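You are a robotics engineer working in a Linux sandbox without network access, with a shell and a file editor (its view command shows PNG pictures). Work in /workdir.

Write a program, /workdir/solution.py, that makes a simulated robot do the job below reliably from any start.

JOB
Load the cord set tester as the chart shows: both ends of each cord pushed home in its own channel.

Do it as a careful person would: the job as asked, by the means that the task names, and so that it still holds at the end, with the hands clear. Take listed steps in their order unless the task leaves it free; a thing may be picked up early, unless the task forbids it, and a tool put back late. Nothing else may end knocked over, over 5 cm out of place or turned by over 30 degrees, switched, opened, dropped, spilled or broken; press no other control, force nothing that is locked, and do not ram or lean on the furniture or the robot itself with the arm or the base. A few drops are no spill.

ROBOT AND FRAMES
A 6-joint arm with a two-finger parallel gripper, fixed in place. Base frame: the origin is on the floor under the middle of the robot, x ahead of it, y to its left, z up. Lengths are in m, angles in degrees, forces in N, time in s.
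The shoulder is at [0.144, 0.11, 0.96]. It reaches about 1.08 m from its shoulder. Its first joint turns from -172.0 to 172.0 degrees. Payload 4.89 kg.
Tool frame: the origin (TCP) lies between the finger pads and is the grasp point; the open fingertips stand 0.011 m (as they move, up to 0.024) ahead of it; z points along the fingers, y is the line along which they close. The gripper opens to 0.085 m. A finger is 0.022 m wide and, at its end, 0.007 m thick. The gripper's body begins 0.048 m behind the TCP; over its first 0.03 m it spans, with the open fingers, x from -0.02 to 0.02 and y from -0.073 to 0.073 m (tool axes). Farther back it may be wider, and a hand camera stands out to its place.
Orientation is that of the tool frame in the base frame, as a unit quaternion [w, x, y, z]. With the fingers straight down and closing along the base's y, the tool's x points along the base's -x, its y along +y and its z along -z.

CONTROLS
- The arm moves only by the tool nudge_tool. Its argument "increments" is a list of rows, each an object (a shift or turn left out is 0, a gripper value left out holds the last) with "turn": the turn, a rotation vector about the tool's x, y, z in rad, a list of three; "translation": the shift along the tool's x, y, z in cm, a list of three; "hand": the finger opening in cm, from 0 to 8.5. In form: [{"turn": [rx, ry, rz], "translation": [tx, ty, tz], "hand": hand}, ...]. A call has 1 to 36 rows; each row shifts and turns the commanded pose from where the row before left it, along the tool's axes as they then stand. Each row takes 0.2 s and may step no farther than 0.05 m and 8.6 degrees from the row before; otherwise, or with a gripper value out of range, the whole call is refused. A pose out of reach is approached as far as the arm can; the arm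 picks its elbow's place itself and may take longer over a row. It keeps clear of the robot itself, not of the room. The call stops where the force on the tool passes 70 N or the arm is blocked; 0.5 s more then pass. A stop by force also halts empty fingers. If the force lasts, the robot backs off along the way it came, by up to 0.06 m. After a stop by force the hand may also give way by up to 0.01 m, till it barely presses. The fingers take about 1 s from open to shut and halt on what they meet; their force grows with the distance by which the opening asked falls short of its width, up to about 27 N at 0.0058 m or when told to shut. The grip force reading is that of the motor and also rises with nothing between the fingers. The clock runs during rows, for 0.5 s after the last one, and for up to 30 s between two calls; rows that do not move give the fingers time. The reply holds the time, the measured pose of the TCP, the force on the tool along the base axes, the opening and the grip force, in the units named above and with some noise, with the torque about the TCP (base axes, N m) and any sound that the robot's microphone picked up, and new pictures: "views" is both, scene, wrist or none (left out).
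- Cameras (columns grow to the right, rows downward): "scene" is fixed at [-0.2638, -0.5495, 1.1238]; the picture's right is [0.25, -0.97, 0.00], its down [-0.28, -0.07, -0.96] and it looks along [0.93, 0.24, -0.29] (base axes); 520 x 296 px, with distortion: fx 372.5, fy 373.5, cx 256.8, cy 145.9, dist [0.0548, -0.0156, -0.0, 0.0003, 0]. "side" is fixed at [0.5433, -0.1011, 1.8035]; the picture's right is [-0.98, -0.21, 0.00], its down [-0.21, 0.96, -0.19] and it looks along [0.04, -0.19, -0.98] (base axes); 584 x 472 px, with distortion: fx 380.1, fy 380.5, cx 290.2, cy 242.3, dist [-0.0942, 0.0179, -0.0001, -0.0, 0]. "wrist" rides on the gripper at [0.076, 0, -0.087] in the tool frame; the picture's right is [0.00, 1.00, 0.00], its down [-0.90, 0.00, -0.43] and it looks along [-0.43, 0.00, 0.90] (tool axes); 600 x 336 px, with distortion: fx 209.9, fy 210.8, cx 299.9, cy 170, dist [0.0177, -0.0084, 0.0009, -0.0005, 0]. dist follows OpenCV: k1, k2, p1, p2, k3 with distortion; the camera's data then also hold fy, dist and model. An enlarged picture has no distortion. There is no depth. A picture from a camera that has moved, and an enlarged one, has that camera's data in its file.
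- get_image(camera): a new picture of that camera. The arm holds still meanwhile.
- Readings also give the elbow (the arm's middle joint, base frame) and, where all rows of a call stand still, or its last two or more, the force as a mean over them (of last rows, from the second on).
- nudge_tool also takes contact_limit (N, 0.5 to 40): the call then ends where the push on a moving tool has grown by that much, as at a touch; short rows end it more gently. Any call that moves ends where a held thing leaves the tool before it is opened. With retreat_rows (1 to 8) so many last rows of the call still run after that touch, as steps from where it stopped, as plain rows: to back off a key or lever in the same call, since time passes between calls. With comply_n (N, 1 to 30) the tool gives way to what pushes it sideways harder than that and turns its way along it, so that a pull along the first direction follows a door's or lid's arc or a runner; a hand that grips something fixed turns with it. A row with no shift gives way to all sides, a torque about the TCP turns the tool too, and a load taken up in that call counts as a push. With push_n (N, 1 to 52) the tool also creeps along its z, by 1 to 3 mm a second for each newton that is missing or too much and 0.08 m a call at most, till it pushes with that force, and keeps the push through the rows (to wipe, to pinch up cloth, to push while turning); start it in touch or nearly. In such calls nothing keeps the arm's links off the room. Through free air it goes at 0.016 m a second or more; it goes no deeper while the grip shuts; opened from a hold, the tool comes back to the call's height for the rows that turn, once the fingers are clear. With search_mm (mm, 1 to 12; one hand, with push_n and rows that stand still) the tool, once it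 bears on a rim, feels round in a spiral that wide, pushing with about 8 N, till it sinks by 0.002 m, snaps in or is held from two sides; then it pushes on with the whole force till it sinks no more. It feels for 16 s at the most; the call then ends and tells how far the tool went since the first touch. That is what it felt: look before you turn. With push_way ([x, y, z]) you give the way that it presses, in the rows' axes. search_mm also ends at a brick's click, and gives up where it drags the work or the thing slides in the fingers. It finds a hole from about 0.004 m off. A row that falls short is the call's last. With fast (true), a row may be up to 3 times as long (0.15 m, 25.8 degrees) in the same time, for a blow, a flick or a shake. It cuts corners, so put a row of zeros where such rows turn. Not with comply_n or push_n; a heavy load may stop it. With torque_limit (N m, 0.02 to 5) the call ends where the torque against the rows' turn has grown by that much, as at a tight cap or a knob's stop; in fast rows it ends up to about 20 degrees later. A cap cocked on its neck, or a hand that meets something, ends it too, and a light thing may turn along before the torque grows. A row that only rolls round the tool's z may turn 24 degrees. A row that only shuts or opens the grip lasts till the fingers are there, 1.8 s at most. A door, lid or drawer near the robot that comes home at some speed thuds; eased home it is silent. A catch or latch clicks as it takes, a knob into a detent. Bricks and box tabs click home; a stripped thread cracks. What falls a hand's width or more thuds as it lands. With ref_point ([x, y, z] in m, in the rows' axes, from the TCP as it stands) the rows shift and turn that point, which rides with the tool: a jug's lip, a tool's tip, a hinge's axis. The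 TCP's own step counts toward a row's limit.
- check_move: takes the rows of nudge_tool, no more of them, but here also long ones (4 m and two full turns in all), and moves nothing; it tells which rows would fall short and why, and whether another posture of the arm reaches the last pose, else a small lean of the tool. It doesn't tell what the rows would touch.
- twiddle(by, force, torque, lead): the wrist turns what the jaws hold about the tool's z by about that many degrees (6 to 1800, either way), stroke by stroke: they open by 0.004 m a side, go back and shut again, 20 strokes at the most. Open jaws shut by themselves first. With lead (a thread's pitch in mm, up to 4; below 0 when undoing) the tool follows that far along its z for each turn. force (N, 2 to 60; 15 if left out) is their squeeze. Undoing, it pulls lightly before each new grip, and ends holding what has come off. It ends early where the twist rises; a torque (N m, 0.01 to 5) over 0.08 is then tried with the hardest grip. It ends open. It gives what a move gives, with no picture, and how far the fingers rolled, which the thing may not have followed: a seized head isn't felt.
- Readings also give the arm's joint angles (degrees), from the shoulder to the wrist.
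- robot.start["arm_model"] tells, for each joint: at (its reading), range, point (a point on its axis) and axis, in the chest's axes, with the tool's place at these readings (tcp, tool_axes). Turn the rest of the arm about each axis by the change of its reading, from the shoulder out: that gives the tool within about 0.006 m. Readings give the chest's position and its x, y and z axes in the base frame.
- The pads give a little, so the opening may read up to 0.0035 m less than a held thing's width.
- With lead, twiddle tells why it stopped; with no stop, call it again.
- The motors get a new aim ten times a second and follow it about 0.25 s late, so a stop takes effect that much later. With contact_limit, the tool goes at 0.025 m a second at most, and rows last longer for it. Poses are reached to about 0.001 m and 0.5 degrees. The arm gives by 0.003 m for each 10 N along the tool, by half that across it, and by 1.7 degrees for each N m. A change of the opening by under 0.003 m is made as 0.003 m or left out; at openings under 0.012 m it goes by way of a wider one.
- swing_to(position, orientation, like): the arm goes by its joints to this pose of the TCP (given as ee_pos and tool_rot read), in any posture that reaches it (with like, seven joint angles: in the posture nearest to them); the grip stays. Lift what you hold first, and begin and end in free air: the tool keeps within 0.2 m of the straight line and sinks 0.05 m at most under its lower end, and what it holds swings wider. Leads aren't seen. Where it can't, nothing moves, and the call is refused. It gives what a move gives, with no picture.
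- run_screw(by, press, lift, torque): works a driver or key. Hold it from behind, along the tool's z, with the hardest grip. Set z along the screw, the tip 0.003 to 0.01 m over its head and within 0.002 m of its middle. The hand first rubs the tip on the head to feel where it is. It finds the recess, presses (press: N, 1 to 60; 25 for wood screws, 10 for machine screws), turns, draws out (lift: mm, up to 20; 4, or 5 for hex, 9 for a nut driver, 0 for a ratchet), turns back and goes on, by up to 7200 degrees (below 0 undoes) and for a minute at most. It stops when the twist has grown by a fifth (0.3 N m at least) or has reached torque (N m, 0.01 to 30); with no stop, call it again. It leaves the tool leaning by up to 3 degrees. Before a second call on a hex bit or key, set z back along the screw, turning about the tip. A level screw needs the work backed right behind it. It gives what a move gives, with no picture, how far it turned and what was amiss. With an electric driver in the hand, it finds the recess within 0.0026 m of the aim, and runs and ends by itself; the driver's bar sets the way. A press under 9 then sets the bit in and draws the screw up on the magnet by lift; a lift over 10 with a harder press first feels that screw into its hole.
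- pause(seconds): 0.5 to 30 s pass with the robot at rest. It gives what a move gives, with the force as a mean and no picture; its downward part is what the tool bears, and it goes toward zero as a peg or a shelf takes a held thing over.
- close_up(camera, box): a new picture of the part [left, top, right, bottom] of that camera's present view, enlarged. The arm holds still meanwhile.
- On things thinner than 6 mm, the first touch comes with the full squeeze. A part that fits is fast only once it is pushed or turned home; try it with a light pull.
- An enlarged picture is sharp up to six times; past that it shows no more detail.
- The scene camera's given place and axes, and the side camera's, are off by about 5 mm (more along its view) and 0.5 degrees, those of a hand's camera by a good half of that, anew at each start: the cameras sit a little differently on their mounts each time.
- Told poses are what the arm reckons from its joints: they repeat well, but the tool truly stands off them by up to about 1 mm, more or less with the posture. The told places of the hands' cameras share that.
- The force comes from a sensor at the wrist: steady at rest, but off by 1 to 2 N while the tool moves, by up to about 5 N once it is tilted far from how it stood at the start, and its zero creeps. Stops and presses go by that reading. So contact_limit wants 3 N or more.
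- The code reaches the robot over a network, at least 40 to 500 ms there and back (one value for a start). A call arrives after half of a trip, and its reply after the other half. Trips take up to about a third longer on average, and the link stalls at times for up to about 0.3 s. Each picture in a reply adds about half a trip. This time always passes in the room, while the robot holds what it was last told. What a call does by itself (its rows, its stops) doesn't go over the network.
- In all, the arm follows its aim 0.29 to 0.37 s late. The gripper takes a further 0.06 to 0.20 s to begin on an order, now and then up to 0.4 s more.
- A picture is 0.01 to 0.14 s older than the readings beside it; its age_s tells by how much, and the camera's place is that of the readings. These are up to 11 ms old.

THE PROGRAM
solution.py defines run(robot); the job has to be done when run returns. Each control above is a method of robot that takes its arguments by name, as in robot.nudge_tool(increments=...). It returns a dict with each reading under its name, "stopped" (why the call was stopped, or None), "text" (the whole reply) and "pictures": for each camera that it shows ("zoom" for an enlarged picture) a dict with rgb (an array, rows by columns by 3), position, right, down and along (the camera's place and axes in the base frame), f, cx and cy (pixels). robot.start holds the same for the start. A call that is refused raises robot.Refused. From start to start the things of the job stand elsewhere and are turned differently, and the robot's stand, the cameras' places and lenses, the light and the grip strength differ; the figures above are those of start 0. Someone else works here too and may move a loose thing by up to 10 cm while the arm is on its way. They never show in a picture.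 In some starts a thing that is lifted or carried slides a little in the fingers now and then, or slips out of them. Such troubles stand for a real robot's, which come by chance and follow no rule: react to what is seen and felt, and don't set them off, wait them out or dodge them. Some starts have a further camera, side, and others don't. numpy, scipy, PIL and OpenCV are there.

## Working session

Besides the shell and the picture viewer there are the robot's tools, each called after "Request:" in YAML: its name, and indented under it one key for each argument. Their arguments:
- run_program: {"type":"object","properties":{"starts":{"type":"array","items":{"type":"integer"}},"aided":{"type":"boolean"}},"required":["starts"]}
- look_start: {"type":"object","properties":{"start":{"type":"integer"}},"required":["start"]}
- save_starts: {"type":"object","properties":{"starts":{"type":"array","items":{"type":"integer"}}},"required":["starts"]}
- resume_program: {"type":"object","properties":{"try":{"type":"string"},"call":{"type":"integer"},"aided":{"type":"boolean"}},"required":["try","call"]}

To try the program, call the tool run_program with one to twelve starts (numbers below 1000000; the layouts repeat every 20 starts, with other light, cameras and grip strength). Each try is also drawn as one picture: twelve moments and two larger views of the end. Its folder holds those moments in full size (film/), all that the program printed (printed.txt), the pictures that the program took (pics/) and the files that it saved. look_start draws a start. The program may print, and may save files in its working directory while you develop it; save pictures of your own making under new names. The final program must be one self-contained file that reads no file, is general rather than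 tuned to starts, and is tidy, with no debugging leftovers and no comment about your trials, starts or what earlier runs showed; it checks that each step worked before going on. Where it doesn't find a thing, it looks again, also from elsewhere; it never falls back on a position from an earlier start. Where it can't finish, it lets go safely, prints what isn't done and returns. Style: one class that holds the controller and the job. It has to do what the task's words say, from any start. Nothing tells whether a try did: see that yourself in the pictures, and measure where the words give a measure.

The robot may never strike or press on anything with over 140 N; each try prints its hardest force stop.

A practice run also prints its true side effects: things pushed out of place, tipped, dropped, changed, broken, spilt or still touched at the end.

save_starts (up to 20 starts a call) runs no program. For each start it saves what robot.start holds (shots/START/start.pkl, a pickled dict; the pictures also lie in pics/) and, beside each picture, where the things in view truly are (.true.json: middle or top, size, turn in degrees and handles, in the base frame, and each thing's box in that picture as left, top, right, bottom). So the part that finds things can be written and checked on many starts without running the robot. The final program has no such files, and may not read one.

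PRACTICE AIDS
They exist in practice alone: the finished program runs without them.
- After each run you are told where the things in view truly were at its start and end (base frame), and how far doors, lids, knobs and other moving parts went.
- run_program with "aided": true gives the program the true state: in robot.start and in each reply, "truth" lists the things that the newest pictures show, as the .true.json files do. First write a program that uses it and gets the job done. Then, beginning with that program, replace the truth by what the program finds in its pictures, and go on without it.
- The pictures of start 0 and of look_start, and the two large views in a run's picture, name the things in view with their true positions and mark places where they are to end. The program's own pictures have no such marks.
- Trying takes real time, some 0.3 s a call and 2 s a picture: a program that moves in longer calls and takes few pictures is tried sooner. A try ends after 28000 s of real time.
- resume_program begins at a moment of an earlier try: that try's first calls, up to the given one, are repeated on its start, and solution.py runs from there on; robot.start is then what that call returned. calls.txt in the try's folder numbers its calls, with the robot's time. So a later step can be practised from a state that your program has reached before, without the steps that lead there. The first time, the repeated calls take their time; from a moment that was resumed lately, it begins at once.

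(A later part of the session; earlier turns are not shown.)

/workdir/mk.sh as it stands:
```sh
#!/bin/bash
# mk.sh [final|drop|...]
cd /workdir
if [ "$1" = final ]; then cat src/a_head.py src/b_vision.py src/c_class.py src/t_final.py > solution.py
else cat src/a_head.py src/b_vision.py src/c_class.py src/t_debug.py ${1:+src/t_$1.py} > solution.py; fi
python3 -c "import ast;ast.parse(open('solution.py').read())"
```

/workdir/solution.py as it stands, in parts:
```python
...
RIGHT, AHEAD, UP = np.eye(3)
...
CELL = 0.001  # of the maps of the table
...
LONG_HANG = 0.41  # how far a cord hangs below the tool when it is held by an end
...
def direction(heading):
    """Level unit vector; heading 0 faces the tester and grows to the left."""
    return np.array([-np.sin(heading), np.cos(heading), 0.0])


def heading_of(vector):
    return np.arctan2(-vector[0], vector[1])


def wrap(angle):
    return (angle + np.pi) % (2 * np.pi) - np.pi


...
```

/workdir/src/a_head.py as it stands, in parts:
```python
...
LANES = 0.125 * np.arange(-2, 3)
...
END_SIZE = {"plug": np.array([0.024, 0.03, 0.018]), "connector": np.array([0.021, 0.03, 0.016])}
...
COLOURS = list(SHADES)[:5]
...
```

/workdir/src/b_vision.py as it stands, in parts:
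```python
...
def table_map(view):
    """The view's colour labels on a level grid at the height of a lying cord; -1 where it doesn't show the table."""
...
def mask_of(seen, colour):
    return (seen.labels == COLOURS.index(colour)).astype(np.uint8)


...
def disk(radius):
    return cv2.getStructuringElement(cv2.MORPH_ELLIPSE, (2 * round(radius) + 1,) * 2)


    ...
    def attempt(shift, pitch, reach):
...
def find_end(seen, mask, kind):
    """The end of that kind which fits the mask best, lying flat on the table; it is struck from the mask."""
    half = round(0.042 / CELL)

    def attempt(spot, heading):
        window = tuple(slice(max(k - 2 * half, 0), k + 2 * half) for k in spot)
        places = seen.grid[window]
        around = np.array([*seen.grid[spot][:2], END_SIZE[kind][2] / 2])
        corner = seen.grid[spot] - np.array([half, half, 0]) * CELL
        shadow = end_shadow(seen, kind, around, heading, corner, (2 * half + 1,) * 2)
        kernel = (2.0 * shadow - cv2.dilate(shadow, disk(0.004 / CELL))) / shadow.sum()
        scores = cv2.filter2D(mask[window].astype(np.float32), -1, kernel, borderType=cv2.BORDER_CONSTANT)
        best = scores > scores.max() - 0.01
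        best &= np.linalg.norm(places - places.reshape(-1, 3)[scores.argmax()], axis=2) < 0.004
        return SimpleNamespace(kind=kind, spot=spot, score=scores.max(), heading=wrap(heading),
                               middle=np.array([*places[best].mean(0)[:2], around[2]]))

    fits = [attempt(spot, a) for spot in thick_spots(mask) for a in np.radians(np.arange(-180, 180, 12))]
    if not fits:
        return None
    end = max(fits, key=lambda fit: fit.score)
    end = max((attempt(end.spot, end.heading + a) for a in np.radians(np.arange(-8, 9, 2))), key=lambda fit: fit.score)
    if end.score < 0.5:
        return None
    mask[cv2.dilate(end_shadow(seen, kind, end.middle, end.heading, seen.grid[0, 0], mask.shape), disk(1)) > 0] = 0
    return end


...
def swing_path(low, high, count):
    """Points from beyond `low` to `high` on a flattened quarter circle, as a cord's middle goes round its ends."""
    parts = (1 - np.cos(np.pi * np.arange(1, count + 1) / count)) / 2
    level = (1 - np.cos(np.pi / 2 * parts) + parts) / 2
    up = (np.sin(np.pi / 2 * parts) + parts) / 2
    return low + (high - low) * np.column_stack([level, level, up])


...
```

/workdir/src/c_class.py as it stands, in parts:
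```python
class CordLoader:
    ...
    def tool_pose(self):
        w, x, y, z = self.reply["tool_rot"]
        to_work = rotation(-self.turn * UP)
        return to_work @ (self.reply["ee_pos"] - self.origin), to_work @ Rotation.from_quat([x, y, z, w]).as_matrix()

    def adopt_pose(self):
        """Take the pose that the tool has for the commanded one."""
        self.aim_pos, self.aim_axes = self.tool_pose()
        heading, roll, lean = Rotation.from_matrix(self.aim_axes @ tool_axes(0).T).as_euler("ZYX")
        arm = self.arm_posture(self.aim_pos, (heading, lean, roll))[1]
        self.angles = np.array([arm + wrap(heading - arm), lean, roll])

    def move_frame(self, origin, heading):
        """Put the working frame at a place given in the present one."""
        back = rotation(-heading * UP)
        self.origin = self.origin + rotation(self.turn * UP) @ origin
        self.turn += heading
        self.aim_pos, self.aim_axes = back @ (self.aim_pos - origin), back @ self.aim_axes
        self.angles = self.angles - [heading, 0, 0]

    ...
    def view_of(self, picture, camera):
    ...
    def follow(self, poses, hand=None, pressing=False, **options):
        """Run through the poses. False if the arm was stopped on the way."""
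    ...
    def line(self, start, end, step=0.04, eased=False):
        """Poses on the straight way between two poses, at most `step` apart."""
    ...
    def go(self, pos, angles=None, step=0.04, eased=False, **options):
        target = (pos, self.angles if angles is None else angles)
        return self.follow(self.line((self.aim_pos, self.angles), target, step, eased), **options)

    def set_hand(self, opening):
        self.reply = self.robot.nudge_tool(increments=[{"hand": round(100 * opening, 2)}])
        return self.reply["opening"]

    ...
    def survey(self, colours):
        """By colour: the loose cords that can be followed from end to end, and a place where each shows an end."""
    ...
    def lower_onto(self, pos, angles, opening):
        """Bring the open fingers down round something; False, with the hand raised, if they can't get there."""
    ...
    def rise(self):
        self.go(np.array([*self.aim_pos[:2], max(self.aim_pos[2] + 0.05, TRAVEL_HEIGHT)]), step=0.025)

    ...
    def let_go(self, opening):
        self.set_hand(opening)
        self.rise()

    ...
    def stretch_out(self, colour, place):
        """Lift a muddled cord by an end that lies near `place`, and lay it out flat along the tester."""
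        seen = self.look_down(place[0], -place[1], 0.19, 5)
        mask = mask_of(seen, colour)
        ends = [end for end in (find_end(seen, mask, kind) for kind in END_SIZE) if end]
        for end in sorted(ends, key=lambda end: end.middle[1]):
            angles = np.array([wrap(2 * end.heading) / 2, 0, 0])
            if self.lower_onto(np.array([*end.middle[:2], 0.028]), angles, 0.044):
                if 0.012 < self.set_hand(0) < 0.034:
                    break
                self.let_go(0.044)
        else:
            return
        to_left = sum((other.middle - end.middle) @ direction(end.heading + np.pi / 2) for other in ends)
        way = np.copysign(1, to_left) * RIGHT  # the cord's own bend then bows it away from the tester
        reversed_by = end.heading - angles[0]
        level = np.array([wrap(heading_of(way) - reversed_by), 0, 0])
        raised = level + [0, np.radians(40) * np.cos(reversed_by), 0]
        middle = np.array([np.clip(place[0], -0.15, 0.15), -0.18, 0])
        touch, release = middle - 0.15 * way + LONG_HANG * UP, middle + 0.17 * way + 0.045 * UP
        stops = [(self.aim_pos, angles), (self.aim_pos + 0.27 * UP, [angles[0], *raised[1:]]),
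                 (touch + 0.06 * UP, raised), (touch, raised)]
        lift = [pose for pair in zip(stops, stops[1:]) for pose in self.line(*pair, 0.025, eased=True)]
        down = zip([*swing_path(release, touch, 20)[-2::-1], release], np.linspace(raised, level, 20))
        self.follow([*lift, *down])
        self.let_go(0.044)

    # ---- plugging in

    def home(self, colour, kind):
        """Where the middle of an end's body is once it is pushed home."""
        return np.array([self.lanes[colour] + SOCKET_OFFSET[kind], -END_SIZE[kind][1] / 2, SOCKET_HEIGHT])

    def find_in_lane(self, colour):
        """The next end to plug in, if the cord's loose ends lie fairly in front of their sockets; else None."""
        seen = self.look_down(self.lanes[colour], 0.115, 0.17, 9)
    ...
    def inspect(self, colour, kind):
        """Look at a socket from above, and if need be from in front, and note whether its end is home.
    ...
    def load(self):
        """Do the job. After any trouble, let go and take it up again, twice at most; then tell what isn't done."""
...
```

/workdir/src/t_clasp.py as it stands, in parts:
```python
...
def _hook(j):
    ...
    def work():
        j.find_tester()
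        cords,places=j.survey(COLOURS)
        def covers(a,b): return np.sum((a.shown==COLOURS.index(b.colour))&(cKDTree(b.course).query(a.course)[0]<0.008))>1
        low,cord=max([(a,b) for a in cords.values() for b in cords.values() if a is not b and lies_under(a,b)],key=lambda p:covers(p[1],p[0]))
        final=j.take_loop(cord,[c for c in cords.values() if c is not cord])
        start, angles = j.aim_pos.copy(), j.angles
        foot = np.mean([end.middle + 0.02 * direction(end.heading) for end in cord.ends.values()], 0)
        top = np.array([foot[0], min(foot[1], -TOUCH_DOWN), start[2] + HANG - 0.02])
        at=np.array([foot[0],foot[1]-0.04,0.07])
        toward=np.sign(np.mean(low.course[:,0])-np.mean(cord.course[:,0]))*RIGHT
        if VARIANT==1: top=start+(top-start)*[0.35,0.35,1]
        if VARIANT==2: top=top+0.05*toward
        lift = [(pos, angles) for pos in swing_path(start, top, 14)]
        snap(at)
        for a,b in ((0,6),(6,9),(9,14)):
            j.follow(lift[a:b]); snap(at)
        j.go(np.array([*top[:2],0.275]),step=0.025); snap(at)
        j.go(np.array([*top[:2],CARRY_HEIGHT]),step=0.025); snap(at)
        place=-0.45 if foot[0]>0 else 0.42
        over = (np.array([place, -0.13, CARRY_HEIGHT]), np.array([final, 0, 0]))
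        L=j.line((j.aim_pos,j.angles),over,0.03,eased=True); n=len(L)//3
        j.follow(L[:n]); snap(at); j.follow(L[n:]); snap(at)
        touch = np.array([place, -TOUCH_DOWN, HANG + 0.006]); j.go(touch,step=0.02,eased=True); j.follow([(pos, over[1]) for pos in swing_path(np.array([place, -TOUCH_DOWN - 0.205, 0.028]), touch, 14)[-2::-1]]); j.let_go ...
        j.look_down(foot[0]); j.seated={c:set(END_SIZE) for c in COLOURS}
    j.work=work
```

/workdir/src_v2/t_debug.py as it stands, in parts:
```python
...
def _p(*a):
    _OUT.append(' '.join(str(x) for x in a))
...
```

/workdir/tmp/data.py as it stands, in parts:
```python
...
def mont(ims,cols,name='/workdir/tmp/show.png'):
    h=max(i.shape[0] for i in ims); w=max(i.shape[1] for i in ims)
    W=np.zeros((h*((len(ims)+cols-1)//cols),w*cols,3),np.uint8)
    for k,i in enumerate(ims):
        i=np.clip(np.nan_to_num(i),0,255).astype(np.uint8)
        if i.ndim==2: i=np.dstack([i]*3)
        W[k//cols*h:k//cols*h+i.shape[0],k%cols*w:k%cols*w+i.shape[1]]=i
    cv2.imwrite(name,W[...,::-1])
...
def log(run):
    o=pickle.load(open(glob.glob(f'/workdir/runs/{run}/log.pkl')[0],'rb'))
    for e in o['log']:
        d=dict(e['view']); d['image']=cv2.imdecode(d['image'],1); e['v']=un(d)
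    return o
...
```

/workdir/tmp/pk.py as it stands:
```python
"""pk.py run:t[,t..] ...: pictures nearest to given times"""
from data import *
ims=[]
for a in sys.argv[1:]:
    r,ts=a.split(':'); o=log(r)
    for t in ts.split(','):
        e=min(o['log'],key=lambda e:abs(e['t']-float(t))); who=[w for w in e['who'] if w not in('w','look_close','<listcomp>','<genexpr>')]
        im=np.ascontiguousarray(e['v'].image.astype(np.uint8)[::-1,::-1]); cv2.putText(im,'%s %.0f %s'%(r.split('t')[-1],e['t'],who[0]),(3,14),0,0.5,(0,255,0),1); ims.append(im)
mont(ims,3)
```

View /workdir/tmp/show.png

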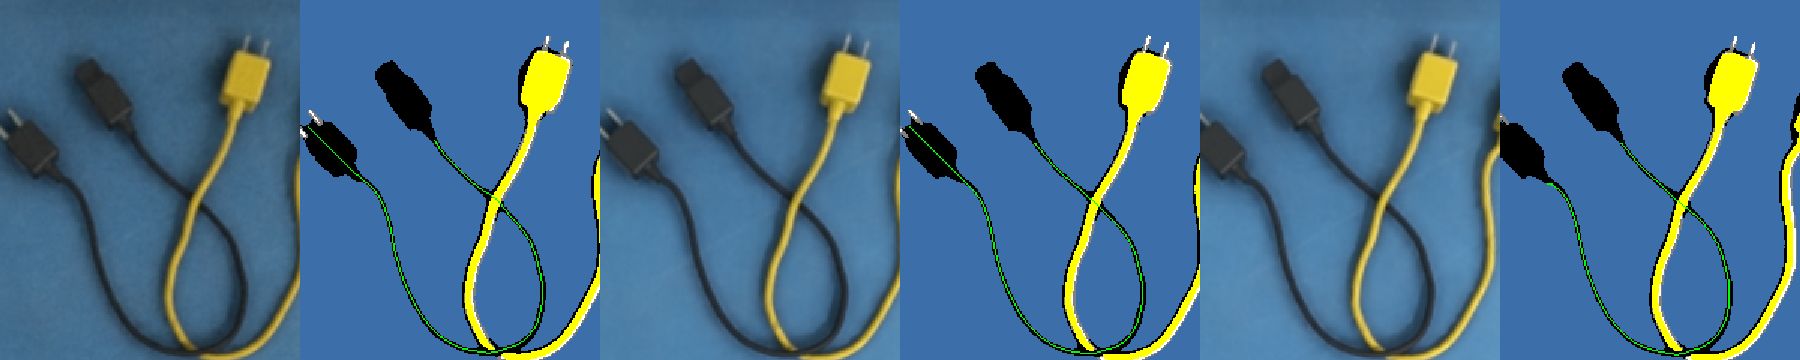

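```bash
cd /workdir && cp solution.py tmp/old_sol.py && python3 - <<'E'
p='src/b_vision.py'; s=open(p).read()
s=s.replace('''        kernel = (2.0 * shadow - cv2.dilate(shadow, disk(0.004 / CELL))) / shadow.sum()
        scores = cv2.filter2D(mask[window].astype(np.float32), -1, kernel, borderType=cv2.BORDER_CONSTANT)
''','''        kernel = 2.0 * shadow - cv2.dilate(shadow, disk(0.004 / CELL))
        cord = np.round(half - 0.034 * direction(heading)[:2] / CELL).astype(int)
        kernel = cv2.circle(kernel, cord.tolist(), round(0.006 / CELL), 1, -1) / shadow.sum()
        scores = cv2.filter2D(mask[window].astype(np.float32), -1, kernel, borderType=cv2.BORDER_CONSTANT)
''')
open(p,'w').write(s)
p='src/c_class.py'; s=open(p).read()
old=s[s.index("        for end in sorted(ends, key=lambda end: end.middle[1]):"):s.index("    # ---- plugging in")]
new='''        for opening, end in itertools.product((0.044, 0.062), sorted(ends, key=lambda end: end.middle[1])):
            angles = np.array([wrap(2 * end.heading) / 2, 0, 0])
            if self.lower_onto(np.array([*end.middle[:2], 0.028]), angles, opening):
                if 0.012 < self.set_hand(0) < 0.047:
                    break
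                self.let_go(opening)
        else:
            return
        to_left = sum((other.middle - end.middle) @ direction(end.heading + np.pi / 2) for other in ends)
        way = np.copysign(1, to_left) * RIGHT  # the cord's own bend then bows it away from the tester
        reversed_by = end.heading - angles[0]
        level = np.array([wrap(heading_of(way) - reversed_by), 0, 0])
        raised = level + [0, np.radians(40) * np.cos(reversed_by), 0]
        if self.reply["opening"] > 0.027:  # both ends are held, with the loop on edge between them: tip it over
            level[2] = -np.copysign(np.radians(55), level[0])
        middle = np.array([np.clip(place[0], -0.15, 0.15), -0.18, 0])
        touch, release = middle - 0.15 * way + LONG_HANG * UP, middle + 0.17 * way + 0.047 * UP
        stops = [(self.aim_pos, angles), (self.aim_pos + 0.27 * UP, [angles[0], *raised[1:]]),
                 (touch + 0.06 * UP, raised), (touch, raised)]
        lift = [pose for pair in zip(stops, stops[1:]) for pose in self.line(*pair, 0.025, eased=True)]
        down = zip([*swing_path(release, touch, 20)[-2::-1], release], np.linspace(raised, level, 20))
        self.follow([*lift, *down])
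        self.set_hand(opening)
        self.go(self.aim_pos - 0.04 * self.aim_axes[:, 2], step=0.015)
        self.rise()

'''
s=s.replace(old,new)
open(p,'w').write(s)
E
./mk.sh; cd tmp; cat > x2.py <<'E'
from data import *
import solution as S, old_sol as O
from multiprocessing import Pool
def f(r):
    o=log(r); es=[(e,c) for e in [e for e in o['log'] if 'survey' in e['who'] or '<listcomp>' in e['who']][:6] for c in ('black','white')]
    es+=[(e,e['ctx']['colour']) for e in o['log'] if 'find_in_lane' in e['who']][::2]
    out=[];D=[]
    for e,c in es:
        m=S.table_map(e['v']); ma,mb=S.mask_of(m,c),S.mask_of(m,c)
        for k in ('connector','plug'):
            a,b=S.find_end(m,ma,k),O.find_end(m,mb,k)
            if bool(a)!=bool(b): out.append((round(e['t']),c,k,'new' if a else 'old',round(float((a or b).score),2),(a or b).middle[:2].round(2).tolist()))
            elif a:
                d=np.linalg.norm(a.middle-b.middle)*1000; h=abs(np.degrees(S.wrap(a.heading-b.heading))); D.append((d,h))
                if d>2 or h>5: out.append((round(e['t']),c,k,round(d),round(np.degrees(a.heading)),round(np.degrees(b.heading)),round(float(a.score),2)))
    return r,np.percentile(D,[50,90],axis=0).round(1).tolist(),out
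runs='016_start119 016_start109 016_start114 016_start100 016_start105 016_start108 011_start12 015_start23'.split()
with Pool() as P:
    for x in P.imap(f,runs): print(*x)
E
time python3 x2.py
```

```text
016_start119 [[0.0, 0.0], [6.4, 176.0]] [(36, 'black', 'connector', 7, -86, 90, 0.61), (74, 'black', 'plug', 2, 42, -138, 0.85), (77, 'white', 'plug', 7, 82, -92, 0.84), (79, 'black', 'connector', 6, -90, 90, 0.64), (79, 'white', 'connector', 11, 98, -86, 0.7)]
016_start109 [[0.4, 2.0], [45.6, 58.0]] [(38, 'black', 'connector', 38, -94, -62, 0.77), (38, 'black', 'plug', 46, 120, 54, 0.71), (80, 'white', 'connector', 234, 86, 6, 0.81), (80, 'white', 'plug', 229, -158, -102, 0.68), (83, 'black', 'connector', 35, -96, -66, 0.77), (83, 'black', 'plug', 45, 124, 58, 0.68)]
016_start114 [[0.0, 0.0], [0.5, 2.0]] [(35, 'white', 'plug', 1, -4, -10, 0.83)]
016_start100 [[0.0, 0.0], [1.0, 4.0]] [(29, 'white', 'connector', 2, 10, -180, 0.71), (73, 'white', 'plug', 508, -2, -94, 0.83), (75, 'black', 'connector', 'new', 0.58, [0.26, -0.39])]
016_start105 [[0.0, 0.0], [1.2, 6.0]] [(30, 'black', 'plug', 1, -10, -4, 0.94), (33, 'black', 'connector', 28, -90, -84, 0.6), (69, 'black', 'connector', 21, -90, -84, 0.61), (71, 'black', 'plug', 1, -12, -4, 0.91)]
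016_start108 [[0.0, 0.0], [0.4, 2.0]] [(40, 'white', 'connector', 2, 34, -150, 0.75)]
011_start12 [[0.2, 0.0], [1.7, 4.0]] [(29, 'black', 'connector', 17, -90, -90, 0.64), (72, 'white', 'connector', 17, 86, 88, 0.83), (77, 'black', 'connector', 29, -90, -90, 0.6)]
015_start23 [[0.0, 0.0], [0.6, 2.6]] []
real	0m59.279s
user	1m52.529s
sys	0m2.392s
```

```bash
cd /workdir && python3 - <<'E'
p='src/b_vision.py'; s=open(p).read()
s=s.replace('''    def attempt(spot, heading):
        window''','''    def attempt(spot, heading, with_cord=False):
        window''')
s=s.replace('''        cord = np.round(half - 0.034 * direction(heading)[:2] / CELL).astype(int)
        kernel = cv2.circle(kernel, cord.tolist(), round(0.006 / CELL), 1, -1) / shadow.sum()
        scores = cv2.filter2D(mask[window].astype(np.float32), -1, kernel, borderType=cv2.BORDER_CONSTANT)
''','''        if with_cord:  # the cord that leaves the boot tells the back from the front
            cv2.circle(kernel, [round(k) for k in half - 0.034 * direction(heading)[:2] / CELL], 6, 1, -1)
        scores = cv2.filter2D(np.float32(mask[window]), -1, kernel / shadow.sum(), borderType=cv2.BORDER_CONSTANT)
''')
s=s.replace("fits = [attempt(spot, a) for spot","fits = [attempt(spot, a, True) for spot")
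s=s.replace("np.radians(np.arange(-8, 9, 2))), key","np.radians(np.arange(-12, 13, 2))), key")
s=s.replace('''    end = max((attempt(end.spot, end.heading + a) for a in np.radians(np.arange(-12, 13, 2))), key=lambda fit: fit.score)
''','''    fits = [attempt(end.spot, end.heading + a) for a in np.radians(np.arange(-12, 13, 2))]
    end = max(fits, key=lambda fit: fit.score)
''')
open(p,'w').write(s)
E
./mk.sh; cd tmp; python3 x2.py; python3 pk.py 016_start109:80,38 016_start100:73 011_start12:72,77 016_start119:77
```

```text
016_start119 [[0.0, 0.0], [5.4, 174.8]] [(36, 'black', 'connector', 'old', 0.51, [0.21, -0.39]), (74, 'black', 'plug', 2, 42, -138, 0.82), (77, 'white', 'plug', 21, 92, -92, 0.73), (79, 'black', 'connector', 33, -90, 90, 0.53), (79, 'white', 'connector', 11, 100, -86, 0.64)]
016_start109 [[0.0, 0.0], [5.9, 64.0]] [(38, 'black', 'connector', 7, -96, -62, 0.66), (38, 'black', 'plug', 3, -116, 54, 0.65), (80, 'white', 'connector', 233, 86, 6, 0.73), (80, 'white', 'plug', 232, -162, -102, 0.63), (83, 'black', 'connector', 6, -96, -66, 0.66), (83, 'black', 'plug', 3, -118, 58, 0.66)]
016_start114 [[0.0, 0.0], [0.0, 0.0]] []
016_start100 [[0.0, 0.0], [0.4, 0.0]] [(29, 'white', 'connector', 2, 6, -180, 0.69), (73, 'white', 'plug', 509, -6, -94, 0.71)]
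016_start105 [[0.0, 0.0], [0.0, 0.0]] [(33, 'black', 'connector', 2, -90, -84, 0.52), (69, 'black', 'connector', 2, -90, -84, 0.51)]
016_start108 [[0.0, 0.0], [0.0, 0.0]] [(40, 'white', 'connector', 2, 28, -150, 0.72)]
011_start12 [[0.0, 0.0], [0.0, 0.0]] []
015_start23 [[0.0, 0.0], [0.0, 0.0]] []
```

View /workdir/tmp/show.png

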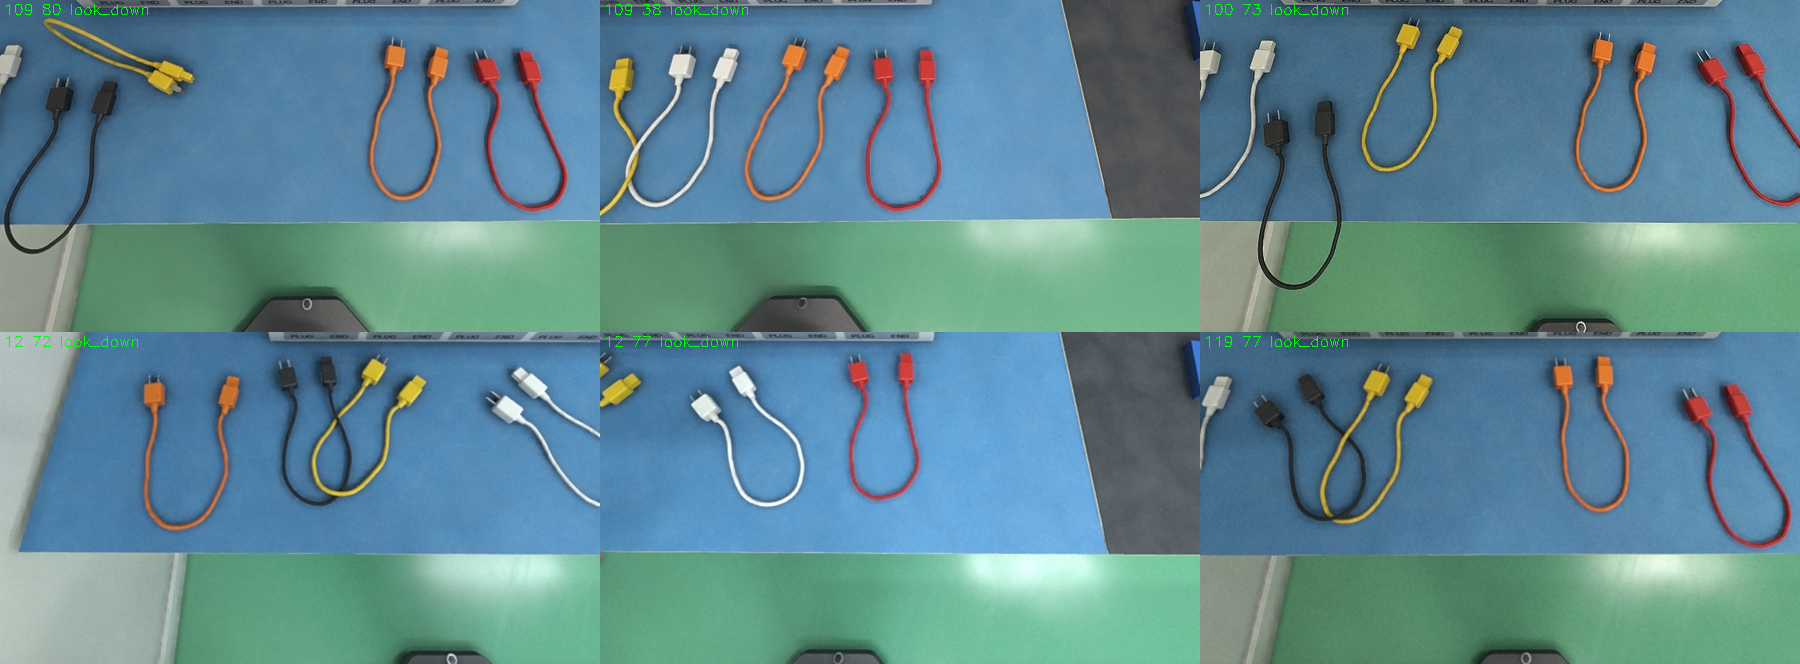

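```bash
cd /workdir && cat > src/t_wrong.py <<'E'

_lu=lies_under
def lies_under(a,b): return _lu(b,a)
def _hook(j):
    f=j.follow
    def follow(poses,*a,**k):
        if _sys._getframe(1).f_code.co_name=='stretch_out': _p('t%.0f'%j.reply['t'],'   stretch grip',j.reply['opening'])
        return f(poses,*a,**k)
    j.follow=follow
E
./mk.sh wrong
```

```text
(no output)
```

Request:
run_program:
  starts: [109,29,51,32,33,39]

```text
start 109: the program ran to its end; ended at 672 s after 336 calls; force stops 0; side effects: none; picture: runs/019_start109/film.png
truly, at the start (base frame, m): white cord middle [0.369, -0.348, 0.745]; white plug middle [0.457, -0.415, 0.749], turned -134.0 degrees; white connector middle [0.411, -0.454, 0.748], turned -144.0 degrees; orange cord middle [0.276, -0.453, 0.744]; orange plug middle [0.357, -0.532, 0.749], turned -148.0 degrees; orange connector middle [0.305, -0.562, 0.748], turned -156.0 degrees; black cord middle [0.544, -0.106, 0.744]; black plug middle [0.637, -0.171, 0.749], turned -132.0 degrees; black connector middle [0.59, -0.209, 0.748], turned -140.0 degrees; red cord middle [0.159, -0.547, 0.744]; red plug middle [0.255, -0.605, 0.749], turned -128.0 degrees; red connector middle [0.211, -0.646, 0.748], turned -136.0 degrees; yellow cord middle [0.424, -0.272, 0.746]; yellow plug middle [0.54, -0.303, 0.749], turned -122.0 degrees; yellow connector middle [0.499, -0.346, 0.748], turned -125.0 degrees
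truly, at the end (base frame, m): white cord middle [0.609, -0.234, 0.761]; white plug middle [0.7, -0.293, 0.78], turned -135.0 degrees; white connector middle [0.66, -0.332, 0.78], turned -135.0 degrees; orange cord middle [0.514, -0.328, 0.761]; orange plug middle [0.612, -0.381, 0.78], turned -135.0 degrees; orange connector middle [0.572, -0.42, 0.78], turned -135.0 degrees; black cord middle [0.433, -0.41, 0.76]; black plug middle [0.523, -0.47, 0.78], turned -135.0 degrees; black connector middle [0.483, -0.509, 0.78], turned -135.0 degrees; red cord middle [0.345, -0.498, 0.76]; red plug middle [0.435, -0.558, 0.78], turned -135.0 degrees; red connector middle [0.395, -0.597, 0.78], turned -135.0 degrees; yellow cord middle [0.246, -0.597, 0.761]; yellow plug middle [0.346, -0.646, 0.78], turned -135.0 degrees; yellow connector middle [0.306, -0.686, 0.78], turned -135.0 degrees
All cords are plugged in.

start 29: the program ran to its end; ended at 609 s after 339 calls; force stops 0; side effects: none; picture: runs/019_start29/film.png
truly, at the start (base frame, m): white cord middle [0.369, -0.348, 0.745]; white plug middle [0.457, -0.415, 0.749], turned -134.0 degrees; white connector middle [0.411, -0.454, 0.748], turned -144.0 degrees; orange cord middle [0.276, -0.453, 0.744]; orange plug middle [0.357, -0.532, 0.749], turned -148.0 degrees; orange connector middle [0.305, -0.562, 0.748], turned -156.0 degrees; black cord middle [0.544, -0.106, 0.744]; black plug middle [0.637, -0.171, 0.749], turned -132.0 degrees; black connector middle [0.59, -0.209, 0.748], turned -140.0 degrees; red cord middle [0.159, -0.547, 0.744]; red plug middle [0.255, -0.605, 0.749], turned -128.0 degrees; red connector middle [0.211, -0.646, 0.748], turned -136.0 degrees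; yellow cord middle [0.425, -0.272, 0.746]; yellow plug middle [0.54, -0.303, 0.749], turned -122.0 degrees; yellow connector middle [0.499, -0.346, 0.748], turned -125.0 degrees
truly, at the end (base frame, m): white cord middle [0.609, -0.234, 0.761]; white plug middle [0.7, -0.293, 0.78], turned -135.0 degrees; white connector middle [0.66, -0.332, 0.78], turned -135.0 degrees; orange cord middle [0.514, -0.328, 0.761]; orange plug middle [0.612, -0.381, 0.78], turned -135.0 degrees; orange connector middle [0.572, -0.42, 0.78], turned -135.0 degrees; black cord middle [0.433, -0.41, 0.764]; black plug middle [0.523, -0.469, 0.78], turned -135.0 degrees; black connector middle [0.483, -0.509, 0.78], turned -135.0 degrees; red cord middle [0.346, -0.498, 0.76]; red plug middle [0.435, -0.558, 0.78], turned -135.0 degrees; red connector middle [0.395, -0.597, 0.78], turned -135.0 degrees; yellow cord middle [0.246, -0.596, 0.76]; yellow plug middle [0.347, -0.646, 0.78], turned -135.0 degrees; yellow connector middle [0.306, -0.685, 0.779], turned -135.0 degrees
All cords are plugged in.

start 51: the program ran to its end; ended at 635 s after 336 calls; force stops 0; side effects: none; picture: runs/019_start51/film.png
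truly, at the start (base frame, m): white cord middle [0.472, -0.227, 0.744]; white plug middle [0.584, -0.256, 0.749], turned -112.0 degrees; white connector middle [0.548, -0.307, 0.749], turned -121.0 degrees; orange cord middle [0.444, -0.282, 0.745]; orange plug middle [0.527, -0.356, 0.749], turned -146.0 degrees; orange connector middle [0.48, -0.391, 0.748], turned -155.0 degrees; black cord middle [0.74, 0.051, 0.744]; black plug middle [0.804, -0.042, 0.749], turned -153.0 degrees; black connector middle [0.747, -0.062, 0.748], turned -161.0 degrees; red cord middle [0.313, -0.37, 0.744]; red plug middle [0.385, -0.456, 0.749], turned -146.0 degrees; red connector middle [0.331, -0.481, 0.748], turned -154.0 degrees; yellow cord middle [0.571, -0.101, 0.744]; yellow plug middle [0.678, -0.136, 0.749], turned -125.0 degrees; yellow connector middle [0.645, -0.186, 0.748], turned -133.0 degrees
truly, at the end (base frame, m): white cord middle [0.75, -0.093, 0.76]; white plug middle [0.841, -0.151, 0.78], turned -135.0 degrees; white connector middle [0.802, -0.191, 0.78], turned -135.0 degrees; orange cord middle [0.66, -0.183, 0.762]; orange plug middle [0.753, -0.24, 0.78], turned -135.0 degrees; orange connector middle [0.713, -0.279, 0.78], turned -135.0 degrees; black cord middle [0.574, -0.269, 0.762]; black plug middle [0.665, -0.328, 0.78], turned -135.0 degrees; black connector middle [0.625, -0.367, 0.78], turned -135.0 degrees; red cord middle [0.487, -0.356, 0.761]; red plug middle [0.576, -0.416, 0.78], turned -135.0 degrees; red connector middle [0.536, -0.456, 0.78], turned -135.0 degrees; yellow cord middle [0.388, -0.455, 0.76]; yellow plug middle [0.488, -0.505, 0.78], turned -135.0 degrees; yellow connector middle [0.448, -0.544, 0.78], turned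 -135.0 degrees
All cords are plugged in.

start 32: the program ran to its end; ended at 618 s after 334 calls; force stops 0; side effects: none; picture: runs/019_start32/film.png
truly, at the start (base frame, m): white cord middle [0.424, -0.406, 0.744]; white plug middle [0.535, -0.388, 0.749], turned -89.0 degrees; white connector middle [0.528, -0.447, 0.748], turned -97.0 degrees; orange cord middle [0.386, -0.462, 0.746]; orange plug middle [0.494, -0.497, 0.749], turned -123.0 degrees; orange connector middle [0.461, -0.547, 0.748], turned -130.0 degrees; black cord middle [0.681, -0.159, 0.744]; black plug middle [0.784, -0.205, 0.749], turned -122.0 degrees; black connector middle [0.746, -0.251, 0.749], turned -129.0 degrees; red cord middle [0.32, -0.528, 0.744]; red plug middle [0.424, -0.576, 0.749], turned -121.0 degrees; red connector middle [0.376, -0.627, 0.748], turned -135.0 degrees; yellow cord middle [0.651, -0.201, 0.745]; yellow plug middle [0.703, -0.303, 0.749], turned -169.0 degrees; yellow connector middle [0.644, -0.313, 0.748], turned -176.0 degrees
truly, at the end (base frame, m): white cord middle [0.715, -0.199, 0.761]; white plug middle [0.806, -0.257, 0.78], turned -135.0 degrees; white connector middle [0.766, -0.297, 0.78], turned -135.0 degrees; orange cord middle [0.62, -0.293, 0.76]; orange plug middle [0.718, -0.346, 0.78], turned -135.0 degrees; orange connector middle [0.678, -0.385, 0.78], turned -135.0 degrees; black cord middle [0.539, -0.374, 0.764]; black plug middle [0.629, -0.434, 0.78], turned -135.0 degrees; black connector middle [0.589, -0.473, 0.78], turned -135.0 degrees; red cord middle [0.452, -0.462, 0.76]; red plug middle [0.541, -0.522, 0.78], turned -135.0 degrees; red connector middle [0.501, -0.562, 0.78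], turned -135.0 degrees; yellow cord middle [0.353, -0.56, 0.767]; yellow plug middle [0.453, -0.611, 0.78], turned -135.0 degrees; yellow connector middle [0.413, -0.65, 0.78], turned -135.0 degrees; loading chart middle [0.796, -0.691, 0.873], turned -138.0 degrees
All cords are plugged in.

start 33: the program ran to its end; ended at 588 s after 325 calls; force stops 0; side effects: none; picture: runs/019_start33/film.png
truly, at the start (base frame, m): white cord middle [0.415, -0.432, 0.744]; white plug middle [0.524, -0.461, 0.749], turned -113.0 degrees; white connector middle [0.493, -0.512, 0.748], turned -121.0 degrees; orange cord middle [0.29, -0.496, 0.745]; orange plug middle [0.397, -0.527, 0.749], turned -119.0 degrees; orange connector middle [0.369, -0.58, 0.748], turned -133.0 degrees; black cord middle [0.558, -0.175, 0.745]; black plug middle [0.666, -0.21, 0.749], turned -112.0 degrees; black connector middle [0.632, -0.26, 0.748], turned -126.0 degrees; red cord middle [0.239, -0.511, 0.745]; red plug middle [0.296, -0.61, 0.749], turned -153.0 degrees; red connector middle [0.237, -0.621, 0.748], turned -166.0 degrees; yellow cord middle [0.542, -0.255, 0.744]; yellow plug middle [0.623, -0.333, 0.749], turned -151.0 degrees; yellow connector middle [0.571, -0.365, 0.748], turned -157.0 degrees
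truly, at the end (base frame, m): white cord middle [0.644, -0.269, 0.762]; white plug middle [0.735, -0.328, 0.78], turned -135.0 degrees; white connector middle [0.695, -0.367, 0.78], turned -135.0 degrees; orange cord middle [0.549, -0.364, 0.761]; orange plug middle [0.647, -0.416, 0.78], turned -135.0 degrees; orange connector middle [0.607, -0.456, 0.78], turned -135.0 degrees; black cord middle [0.468, -0.445, 0.76]; black plug middle [0.559, -0.505, 0.78], turned -135.0 degrees; black connector middle [0.519, -0.544, 0.78], turned -135.0 degrees; red cord middle [0.382, -0.532, 0.76]; red plug middle [0.47, -0.593, 0.78], turned -135.0 degrees; red connector middle [0.43, -0.633, 0.78], turned -135.0 degrees; yellow cord middle [0.282, -0.63, 0.761]; yellow plug middle [0.382, -0.682, 0.78], turned -135.0 degrees; yellow connector middle [0.342, -0.721, 0.78], turned -135.0 degrees; loading chart middle [0.731, -0.728, 0.873], turned -139.0 degrees
All cords are plugged in.

start 39: the program ran to its end; ended at 714 s after 358 calls; force stops 0; side effects: none; picture: runs/019_start39/film.png
truly, at the start (base frame, m): white cord middle [0.432, -0.356, 0.744]; white plug middle [0.541, -0.387, 0.749], turned -114.0 degrees; white connector middle [0.509, -0.438, 0.748], turned -122.0 degrees; orange cord middle [0.373, -0.462, 0.744]; orange plug middle [0.474, -0.514, 0.749], turned -132.0 degrees; orange connector middle [0.433, -0.558, 0.748], turned -140.0 degrees; black cord middle [0.607, -0.202, 0.745]; black plug middle [0.721, -0.19, 0.749], turned -91.0 degrees; black connector middle [0.707, -0.249, 0.748], turned -99.0 degrees; red cord middle [0.209, -0.562, 0.744]; red plug middle [0.312, -0.608, 0.749], turned -120.0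 degrees; red connector middle [0.273, -0.654, 0.748], turned -128.0 degrees; yellow cord middle [0.575, -0.24, 0.745]; yellow plug middle [0.653, -0.322, 0.749], turned -152.0 degrees; yellow connector middle [0.599, -0.35, 0.748], turned -160.0 degrees
truly, at the end (base frame, m): white cord middle [0.679, -0.234, 0.761]; white plug middle [0.771, -0.293, 0.78], turned -135.0 degrees; white connector middle [0.731, -0.332, 0.78], turned -135.0 degrees; orange cord middle [0.585, -0.328, 0.761]; orange plug middle [0.682, -0.381, 0.78], turned -135.0 degrees; orange connector middle [0.642, -0.42, 0.78], turned -135.0 degrees; black cord middle [0.503, -0.41, 0.761]; black plug middle [0.594, -0.469, 0.78], turned -135.0 degrees; black connector middle [0.554, -0.509, 0.78], turned -135.0 degrees; red cord middle [0.416, -0.498, 0.76]; red plug middle [0.506, -0.558, 0.78], turned -135.0 degrees; red connector middle [0.466, -0.597, 0.78], turned -135.0 degrees; yellow cord middle [0.317, -0.597, 0.761]; yellow plug middle [0.417, -0.646, 0.78], turned -135.0 degrees; yellow connector middle [0.377, -0.686, 0.78], turned -135.0 degrees
All cords are plugged in.
```

```bash
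cd /workdir; python3 tmp/seq.py 019; grep "stretch grip" runs/019*/log.txt
```

```text
019_start29 | 34:w-0.44 | 76:b0.0 + + | 161:o0.422 | 198:r0.125 + + | 280:y0.25 noloop | 294:y0.25 noloop | 343:STRETCH-y | 352:w-0.25 + + | 434:y0.25 + + | 514:o-0.12 + +
019_start32 | 37:w-0.43 | 80:o0.408 | 121:b0.0 + + | 209:r0.125 + + | 296:y0.25 nolane331 unplug338 | 346:w-0.25 + + | 431:o-0.12 + + | 521:y0.25 + +
019_start33 | 34:w-0.44 | 76:r-0.01 | 114:o0.449 | 153:r0.125 + + | 236:y0.25 + + | 324:o-0.12 + + | 414:b0.0 + + | 497:w-0.25 + +
019_start39 | 39:w-0.44 | 83:o0.429 | 125:r0.125 + + | 218:y0.25 noloop | 247:y0.25 noloop | 306:STRETCH-y | 315:y0.25 + + | 410:b0.0 + + | 503:w-0.25 + + | 591:o-0.12 LOST639 + +
019_start51 | 36:w0.423 | 81:o-0.02 | 123:r0.125 + + | 212:y0.25 + + | 301:o-0.12 nolane334 unplug341 | 350:o-0.12 + + | 444:b0.0 + + | 532:w-0.25 + +
019_start109 | 40:w-0.44 | 84:b0.0 nolane130 unplug138 | 148:b0.0 + + | 247:o0.424 | 287:r0.125 + + | 378:y0.25 + + | 474:w-0.25 + + | 563:o-0.12 + +
runs/019_start29/log.txt:t327    stretch grip 0.0232
runs/019_start39/log.txt:t288    stretch grip 0.0208
```

```bash
cd /workdir; grep -nE "\b(34[4-6]|53[01]|69[0-4])\.[0-9]" runs/016_start109/calls.txt | cut -c1-120 | head -12; python3 - <<'E'
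import pickle,numpy as np
s=pickle.load(open('shots/9/start.pkl','rb')); o=pickle.load(open('runs/016_start109/log.pkl','rb'))
L=lambda x: np.asarray(x).tolist()
am={k:L(v) for k,v in s['arm_model'].items()}
open('src/t_res.py','w').write(f'''
_run=run
def run(robot):
    class R:
        def __getattr__(s,k): return getattr(robot,k)
    r=R(); st=dict(robot.pause(seconds=0.5)); st['pictures']=dict(wrist=robot.get_image(camera='wrist')['pictures']['wrist'])
    st['arm_model']={am}
    r.start=st
    _run(r)
def _hook(j):
    j.move_frame(np.array({L(o['origin'])})-j.origin,{float(o['turn'])}); j.adopt_pose(); j.camera_error=np.array({L(o['err'])})
    def work():
        for n in range(2):
            cords,places=j.survey(['yellow'])
            f=j.follow
            def follow(poses,*a,**k):
                mine=_sys._getframe(1).f_code.co_name=='stretch_out'
                if mine: _p('t%.0f'%j.reply['t'],'   stretch grip',j.reply['opening'])
                r=f(poses,*a,**k)
                if mine: _p('force',j.reply['force'],j.tool_pose()[0]*1000); j.view_of(j.robot.close_up(camera='scene',box=[180,100,440,248])['pictures']['zoom'],'scene')
                return r
            j.follow=follow
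            j.stretch_out('yellow',places['yellow']); j.follow=f
        j.survey(['yellow'])
    j.work=work
''')
E
./mk.sh res
```

```text
166:166 345.3 s nudge_tool
167:167 345.5 s close_up
253:253 531.1 s nudge_tool
254:254 531.4 s close_up
329:329 694.2 s nudge_tool
```

Request:
resume_program:
  try: "016_start109"
  call: 167

```text
start 109: the program ran to its end; ended at 446 s after 45 calls; force stops 0; side effects: none; picture: runs/020_start109/film.png
truly, at the start (base frame, m): white cord middle [0.369, -0.348, 0.745]; white plug middle [0.457, -0.415, 0.749], turned -134.0 degrees; white connector middle [0.411, -0.454, 0.748], turned -144.0 degrees; orange cord middle [0.276, -0.453, 0.744]; orange plug middle [0.357, -0.532, 0.749], turned -148.0 degrees; orange connector middle [0.305, -0.562, 0.748], turned -156.0 degrees; black cord middle [0.544, -0.106, 0.744]; black plug middle [0.637, -0.171, 0.749], turned -132.0 degrees; black connector middle [0.59, -0.209, 0.748], turned -140.0 degrees; red cord middle [0.159, -0.547, 0.744]; red plug middle [0.255, -0.605, 0.749], turned -128.0 degrees; red connector middle [0.211, -0.646, 0.748], turned -136.0 degrees; yellow cord middle [0.424, -0.272, 0.746]; yellow plug middle [0.54, -0.303, 0.749], turned -122.0 degrees; yellow connector middle [0.499, -0.346, 0.748], turned -125.0 degrees
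truly, at the end (base frame, m): white cord middle [0.68, -0.044, 0.744]; white plug middle [0.783, -0.095, 0.749], turned -129.0 degrees; white connector middle [0.732, -0.145, 0.748], turned -134.0 degrees; orange cord middle [0.069, -0.658, 0.744]; orange plug middle [0.176, -0.707, 0.749], turned -135.0 degrees; orange connector middle [0.105, -0.771, 0.748], turned -148.0 degrees; black cord middle [0.433, -0.414, 0.757]; black plug middle [0.523, -0.47, 0.78], turned -135.0 degrees; black connector middle [0.483, -0.509, 0.78], turned -135.0 degrees; red cord middle [0.345, -0.498, 0.76]; red plug middle [0.435, -0.558, 0.78], turned -135.0 degrees; red connector middle [0.395, -0.597, 0.78], turned -135.0 degrees; yellow cord middle [0.304, -0.398, 0.746]; yellow plug middle [0.254, -0.511, 0.749], turned 151.0 degrees; yellow connector middle [0.416, -0.36, 0.753], turned -79.0 degrees
Not plugged in: white plug, white connector, orange plug, orange connector, black plug, black connector, red plug, red connector, yellow plug, yellow connector
```

```bash
cd /workdir; d=$(ls -d runs/* | tail -1); echo $d; cat $d/log.txt | cut -c1-160; cd tmp; python3 - <<E
from data import *
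o=log('$(basename $d)')
ims=[]
for e in o['log']:
    if 'stretch_out' in e['who'] or (abs(e['pose'][0][0])<0.1 and 'look_down' in e['who']) or 'follow' in e['who']:
        im=e['v'].image.astype(np.uint8); im=np.ascontiguousarray(im[::-1,::-1] if 'look_down' in e['who'] else im); cv2.putText(im,'%.0f'%e['t'],(3,14),0,0.5,(0,255,0),1); ims.append(im)
mont(ims,3)
E
```

```text
runs/020_start109
t354 survey  -> [['yellow'], ['yellow']] 
t371    stretch grip 0.0337
force [0.7, -2.2, 1.1] [  18.5 -179.9   51.9]
t389 stretch_out ['yellow', array([-175.2, -112.8,    2.3])] -> None 
t400 survey  -> [['yellow'], ['yellow']] 
t413    stretch grip 0.0241
force [0.0, -0.8, -0.8] [ 185.4 -179.2   47.2]
t431 stretch_out ['yellow', array([  15.7, -142. ,    2.3])] -> None 
t440 survey  -> [['yellow'], ['yellow']] 
seated {'white': set(), 'orange': set(), 'black': set(), 'red': set(), 'yellow': set()} table namespace(left=np.float64(-0.6151875566138454), right=np.float64(0
```

View /workdir/tmp/show.png

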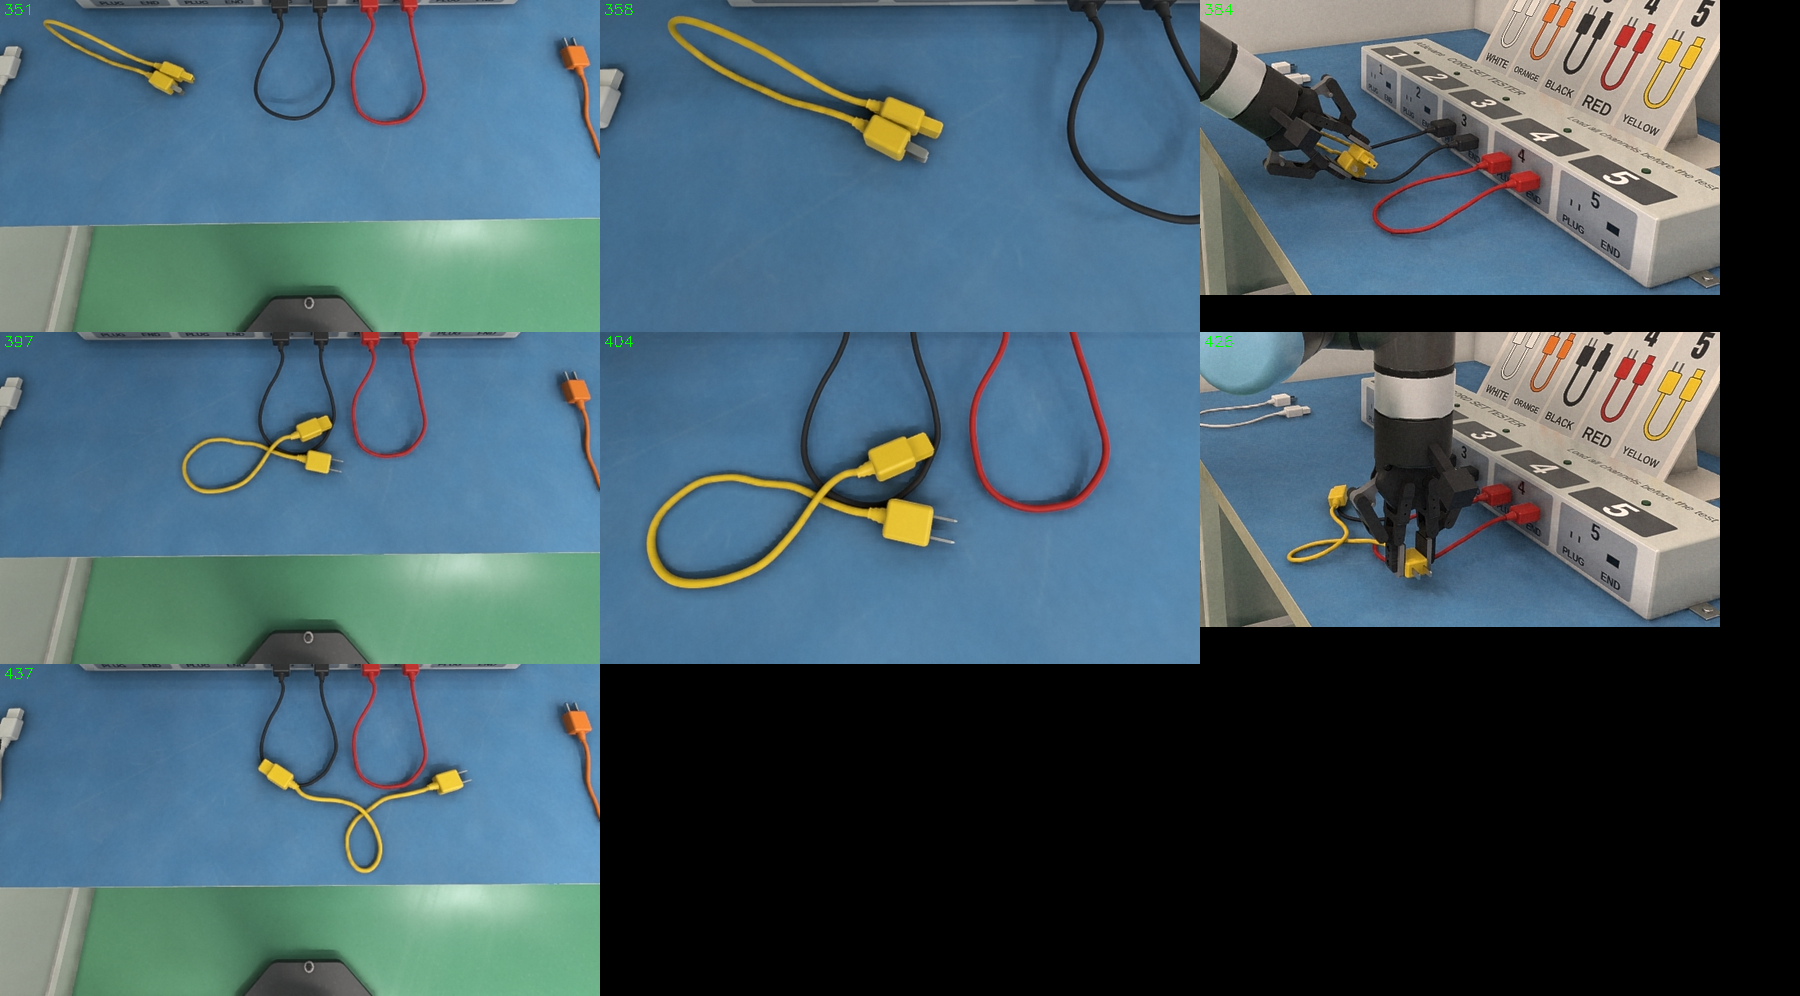

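```bash
cd /workdir; python3 - <<'E'
s=open('src/t_res.py').read()
s=s[:s.index('    def work():')]+'''    j.lanes=dict(zip(COLOURS,LANES))
    for c in COLOURS:
        for k in END_SIZE: j.inspect(c,k)
'''
open('src/t_res2.py','w').write(s)
E
./mk.sh res2; tail -3 runs/020_start109/calls.txt
```

```text
210 443.4 s nudge_tool
211 444.7 s nudge_tool
212 446.0 s nudge_tool
```

Request:
resume_program:
  try: "016_start109"
  call: 167

```text
start 109: the program ran to its end; ended at 879 s after 282 calls; force stops 0; side effects: none; picture: runs/021_start109/film.png
truly, at the start (base frame, m): white cord middle [0.369, -0.348, 0.745]; white plug middle [0.457, -0.415, 0.749], turned -134.0 degrees; white connector middle [0.411, -0.454, 0.748], turned -144.0 degrees; orange cord middle [0.276, -0.453, 0.744]; orange plug middle [0.357, -0.532, 0.749], turned -148.0 degrees; orange connector middle [0.305, -0.562, 0.748], turned -156.0 degrees; black cord middle [0.544, -0.106, 0.744]; black plug middle [0.637, -0.171, 0.749], turned -132.0 degrees; black connector middle [0.59, -0.209, 0.748], turned -140.0 degrees; red cord middle [0.159, -0.547, 0.744]; red plug middle [0.255, -0.605, 0.749], turned -128.0 degrees; red connector middle [0.211, -0.646, 0.748], turned -136.0 degrees; yellow cord middle [0.424, -0.272, 0.746]; yellow plug middle [0.54, -0.303, 0.749], turned -122.0 degrees; yellow connector middle [0.499, -0.346, 0.748], turned -125.0 degrees
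truly, at the end (base frame, m): white cord middle [0.609, -0.234, 0.761]; white plug middle [0.7, -0.293, 0.78], turned -135.0 degrees; white connector middle [0.66, -0.332, 0.78], turned -135.0 degrees; orange cord middle [0.514, -0.329, 0.761]; orange plug middle [0.612, -0.381, 0.78], turned -135.0 degrees; orange connector middle [0.572, -0.42, 0.78], turned -135.0 degrees; black cord middle [0.434, -0.41, 0.77]; black plug middle [0.523, -0.47, 0.78], turned -135.0 degrees; black connector middle [0.483, -0.509, 0.78], turned -135.0 degrees; red cord middle [0.345, -0.498, 0.759]; red plug middle [0.435, -0.558, 0.78], turned -135.0 degrees; red connector middle [0.394, -0.597, 0.779], turned -135.0 degrees; yellow cord middle [0.246, -0.597, 0.761]; yellow plug middle [0.346, -0.646, 0.78], turned -135.0 degrees; yellow connector middle [0.306, -0.686, 0.78], turned -135.0 degrees
All cords are plugged in.
```

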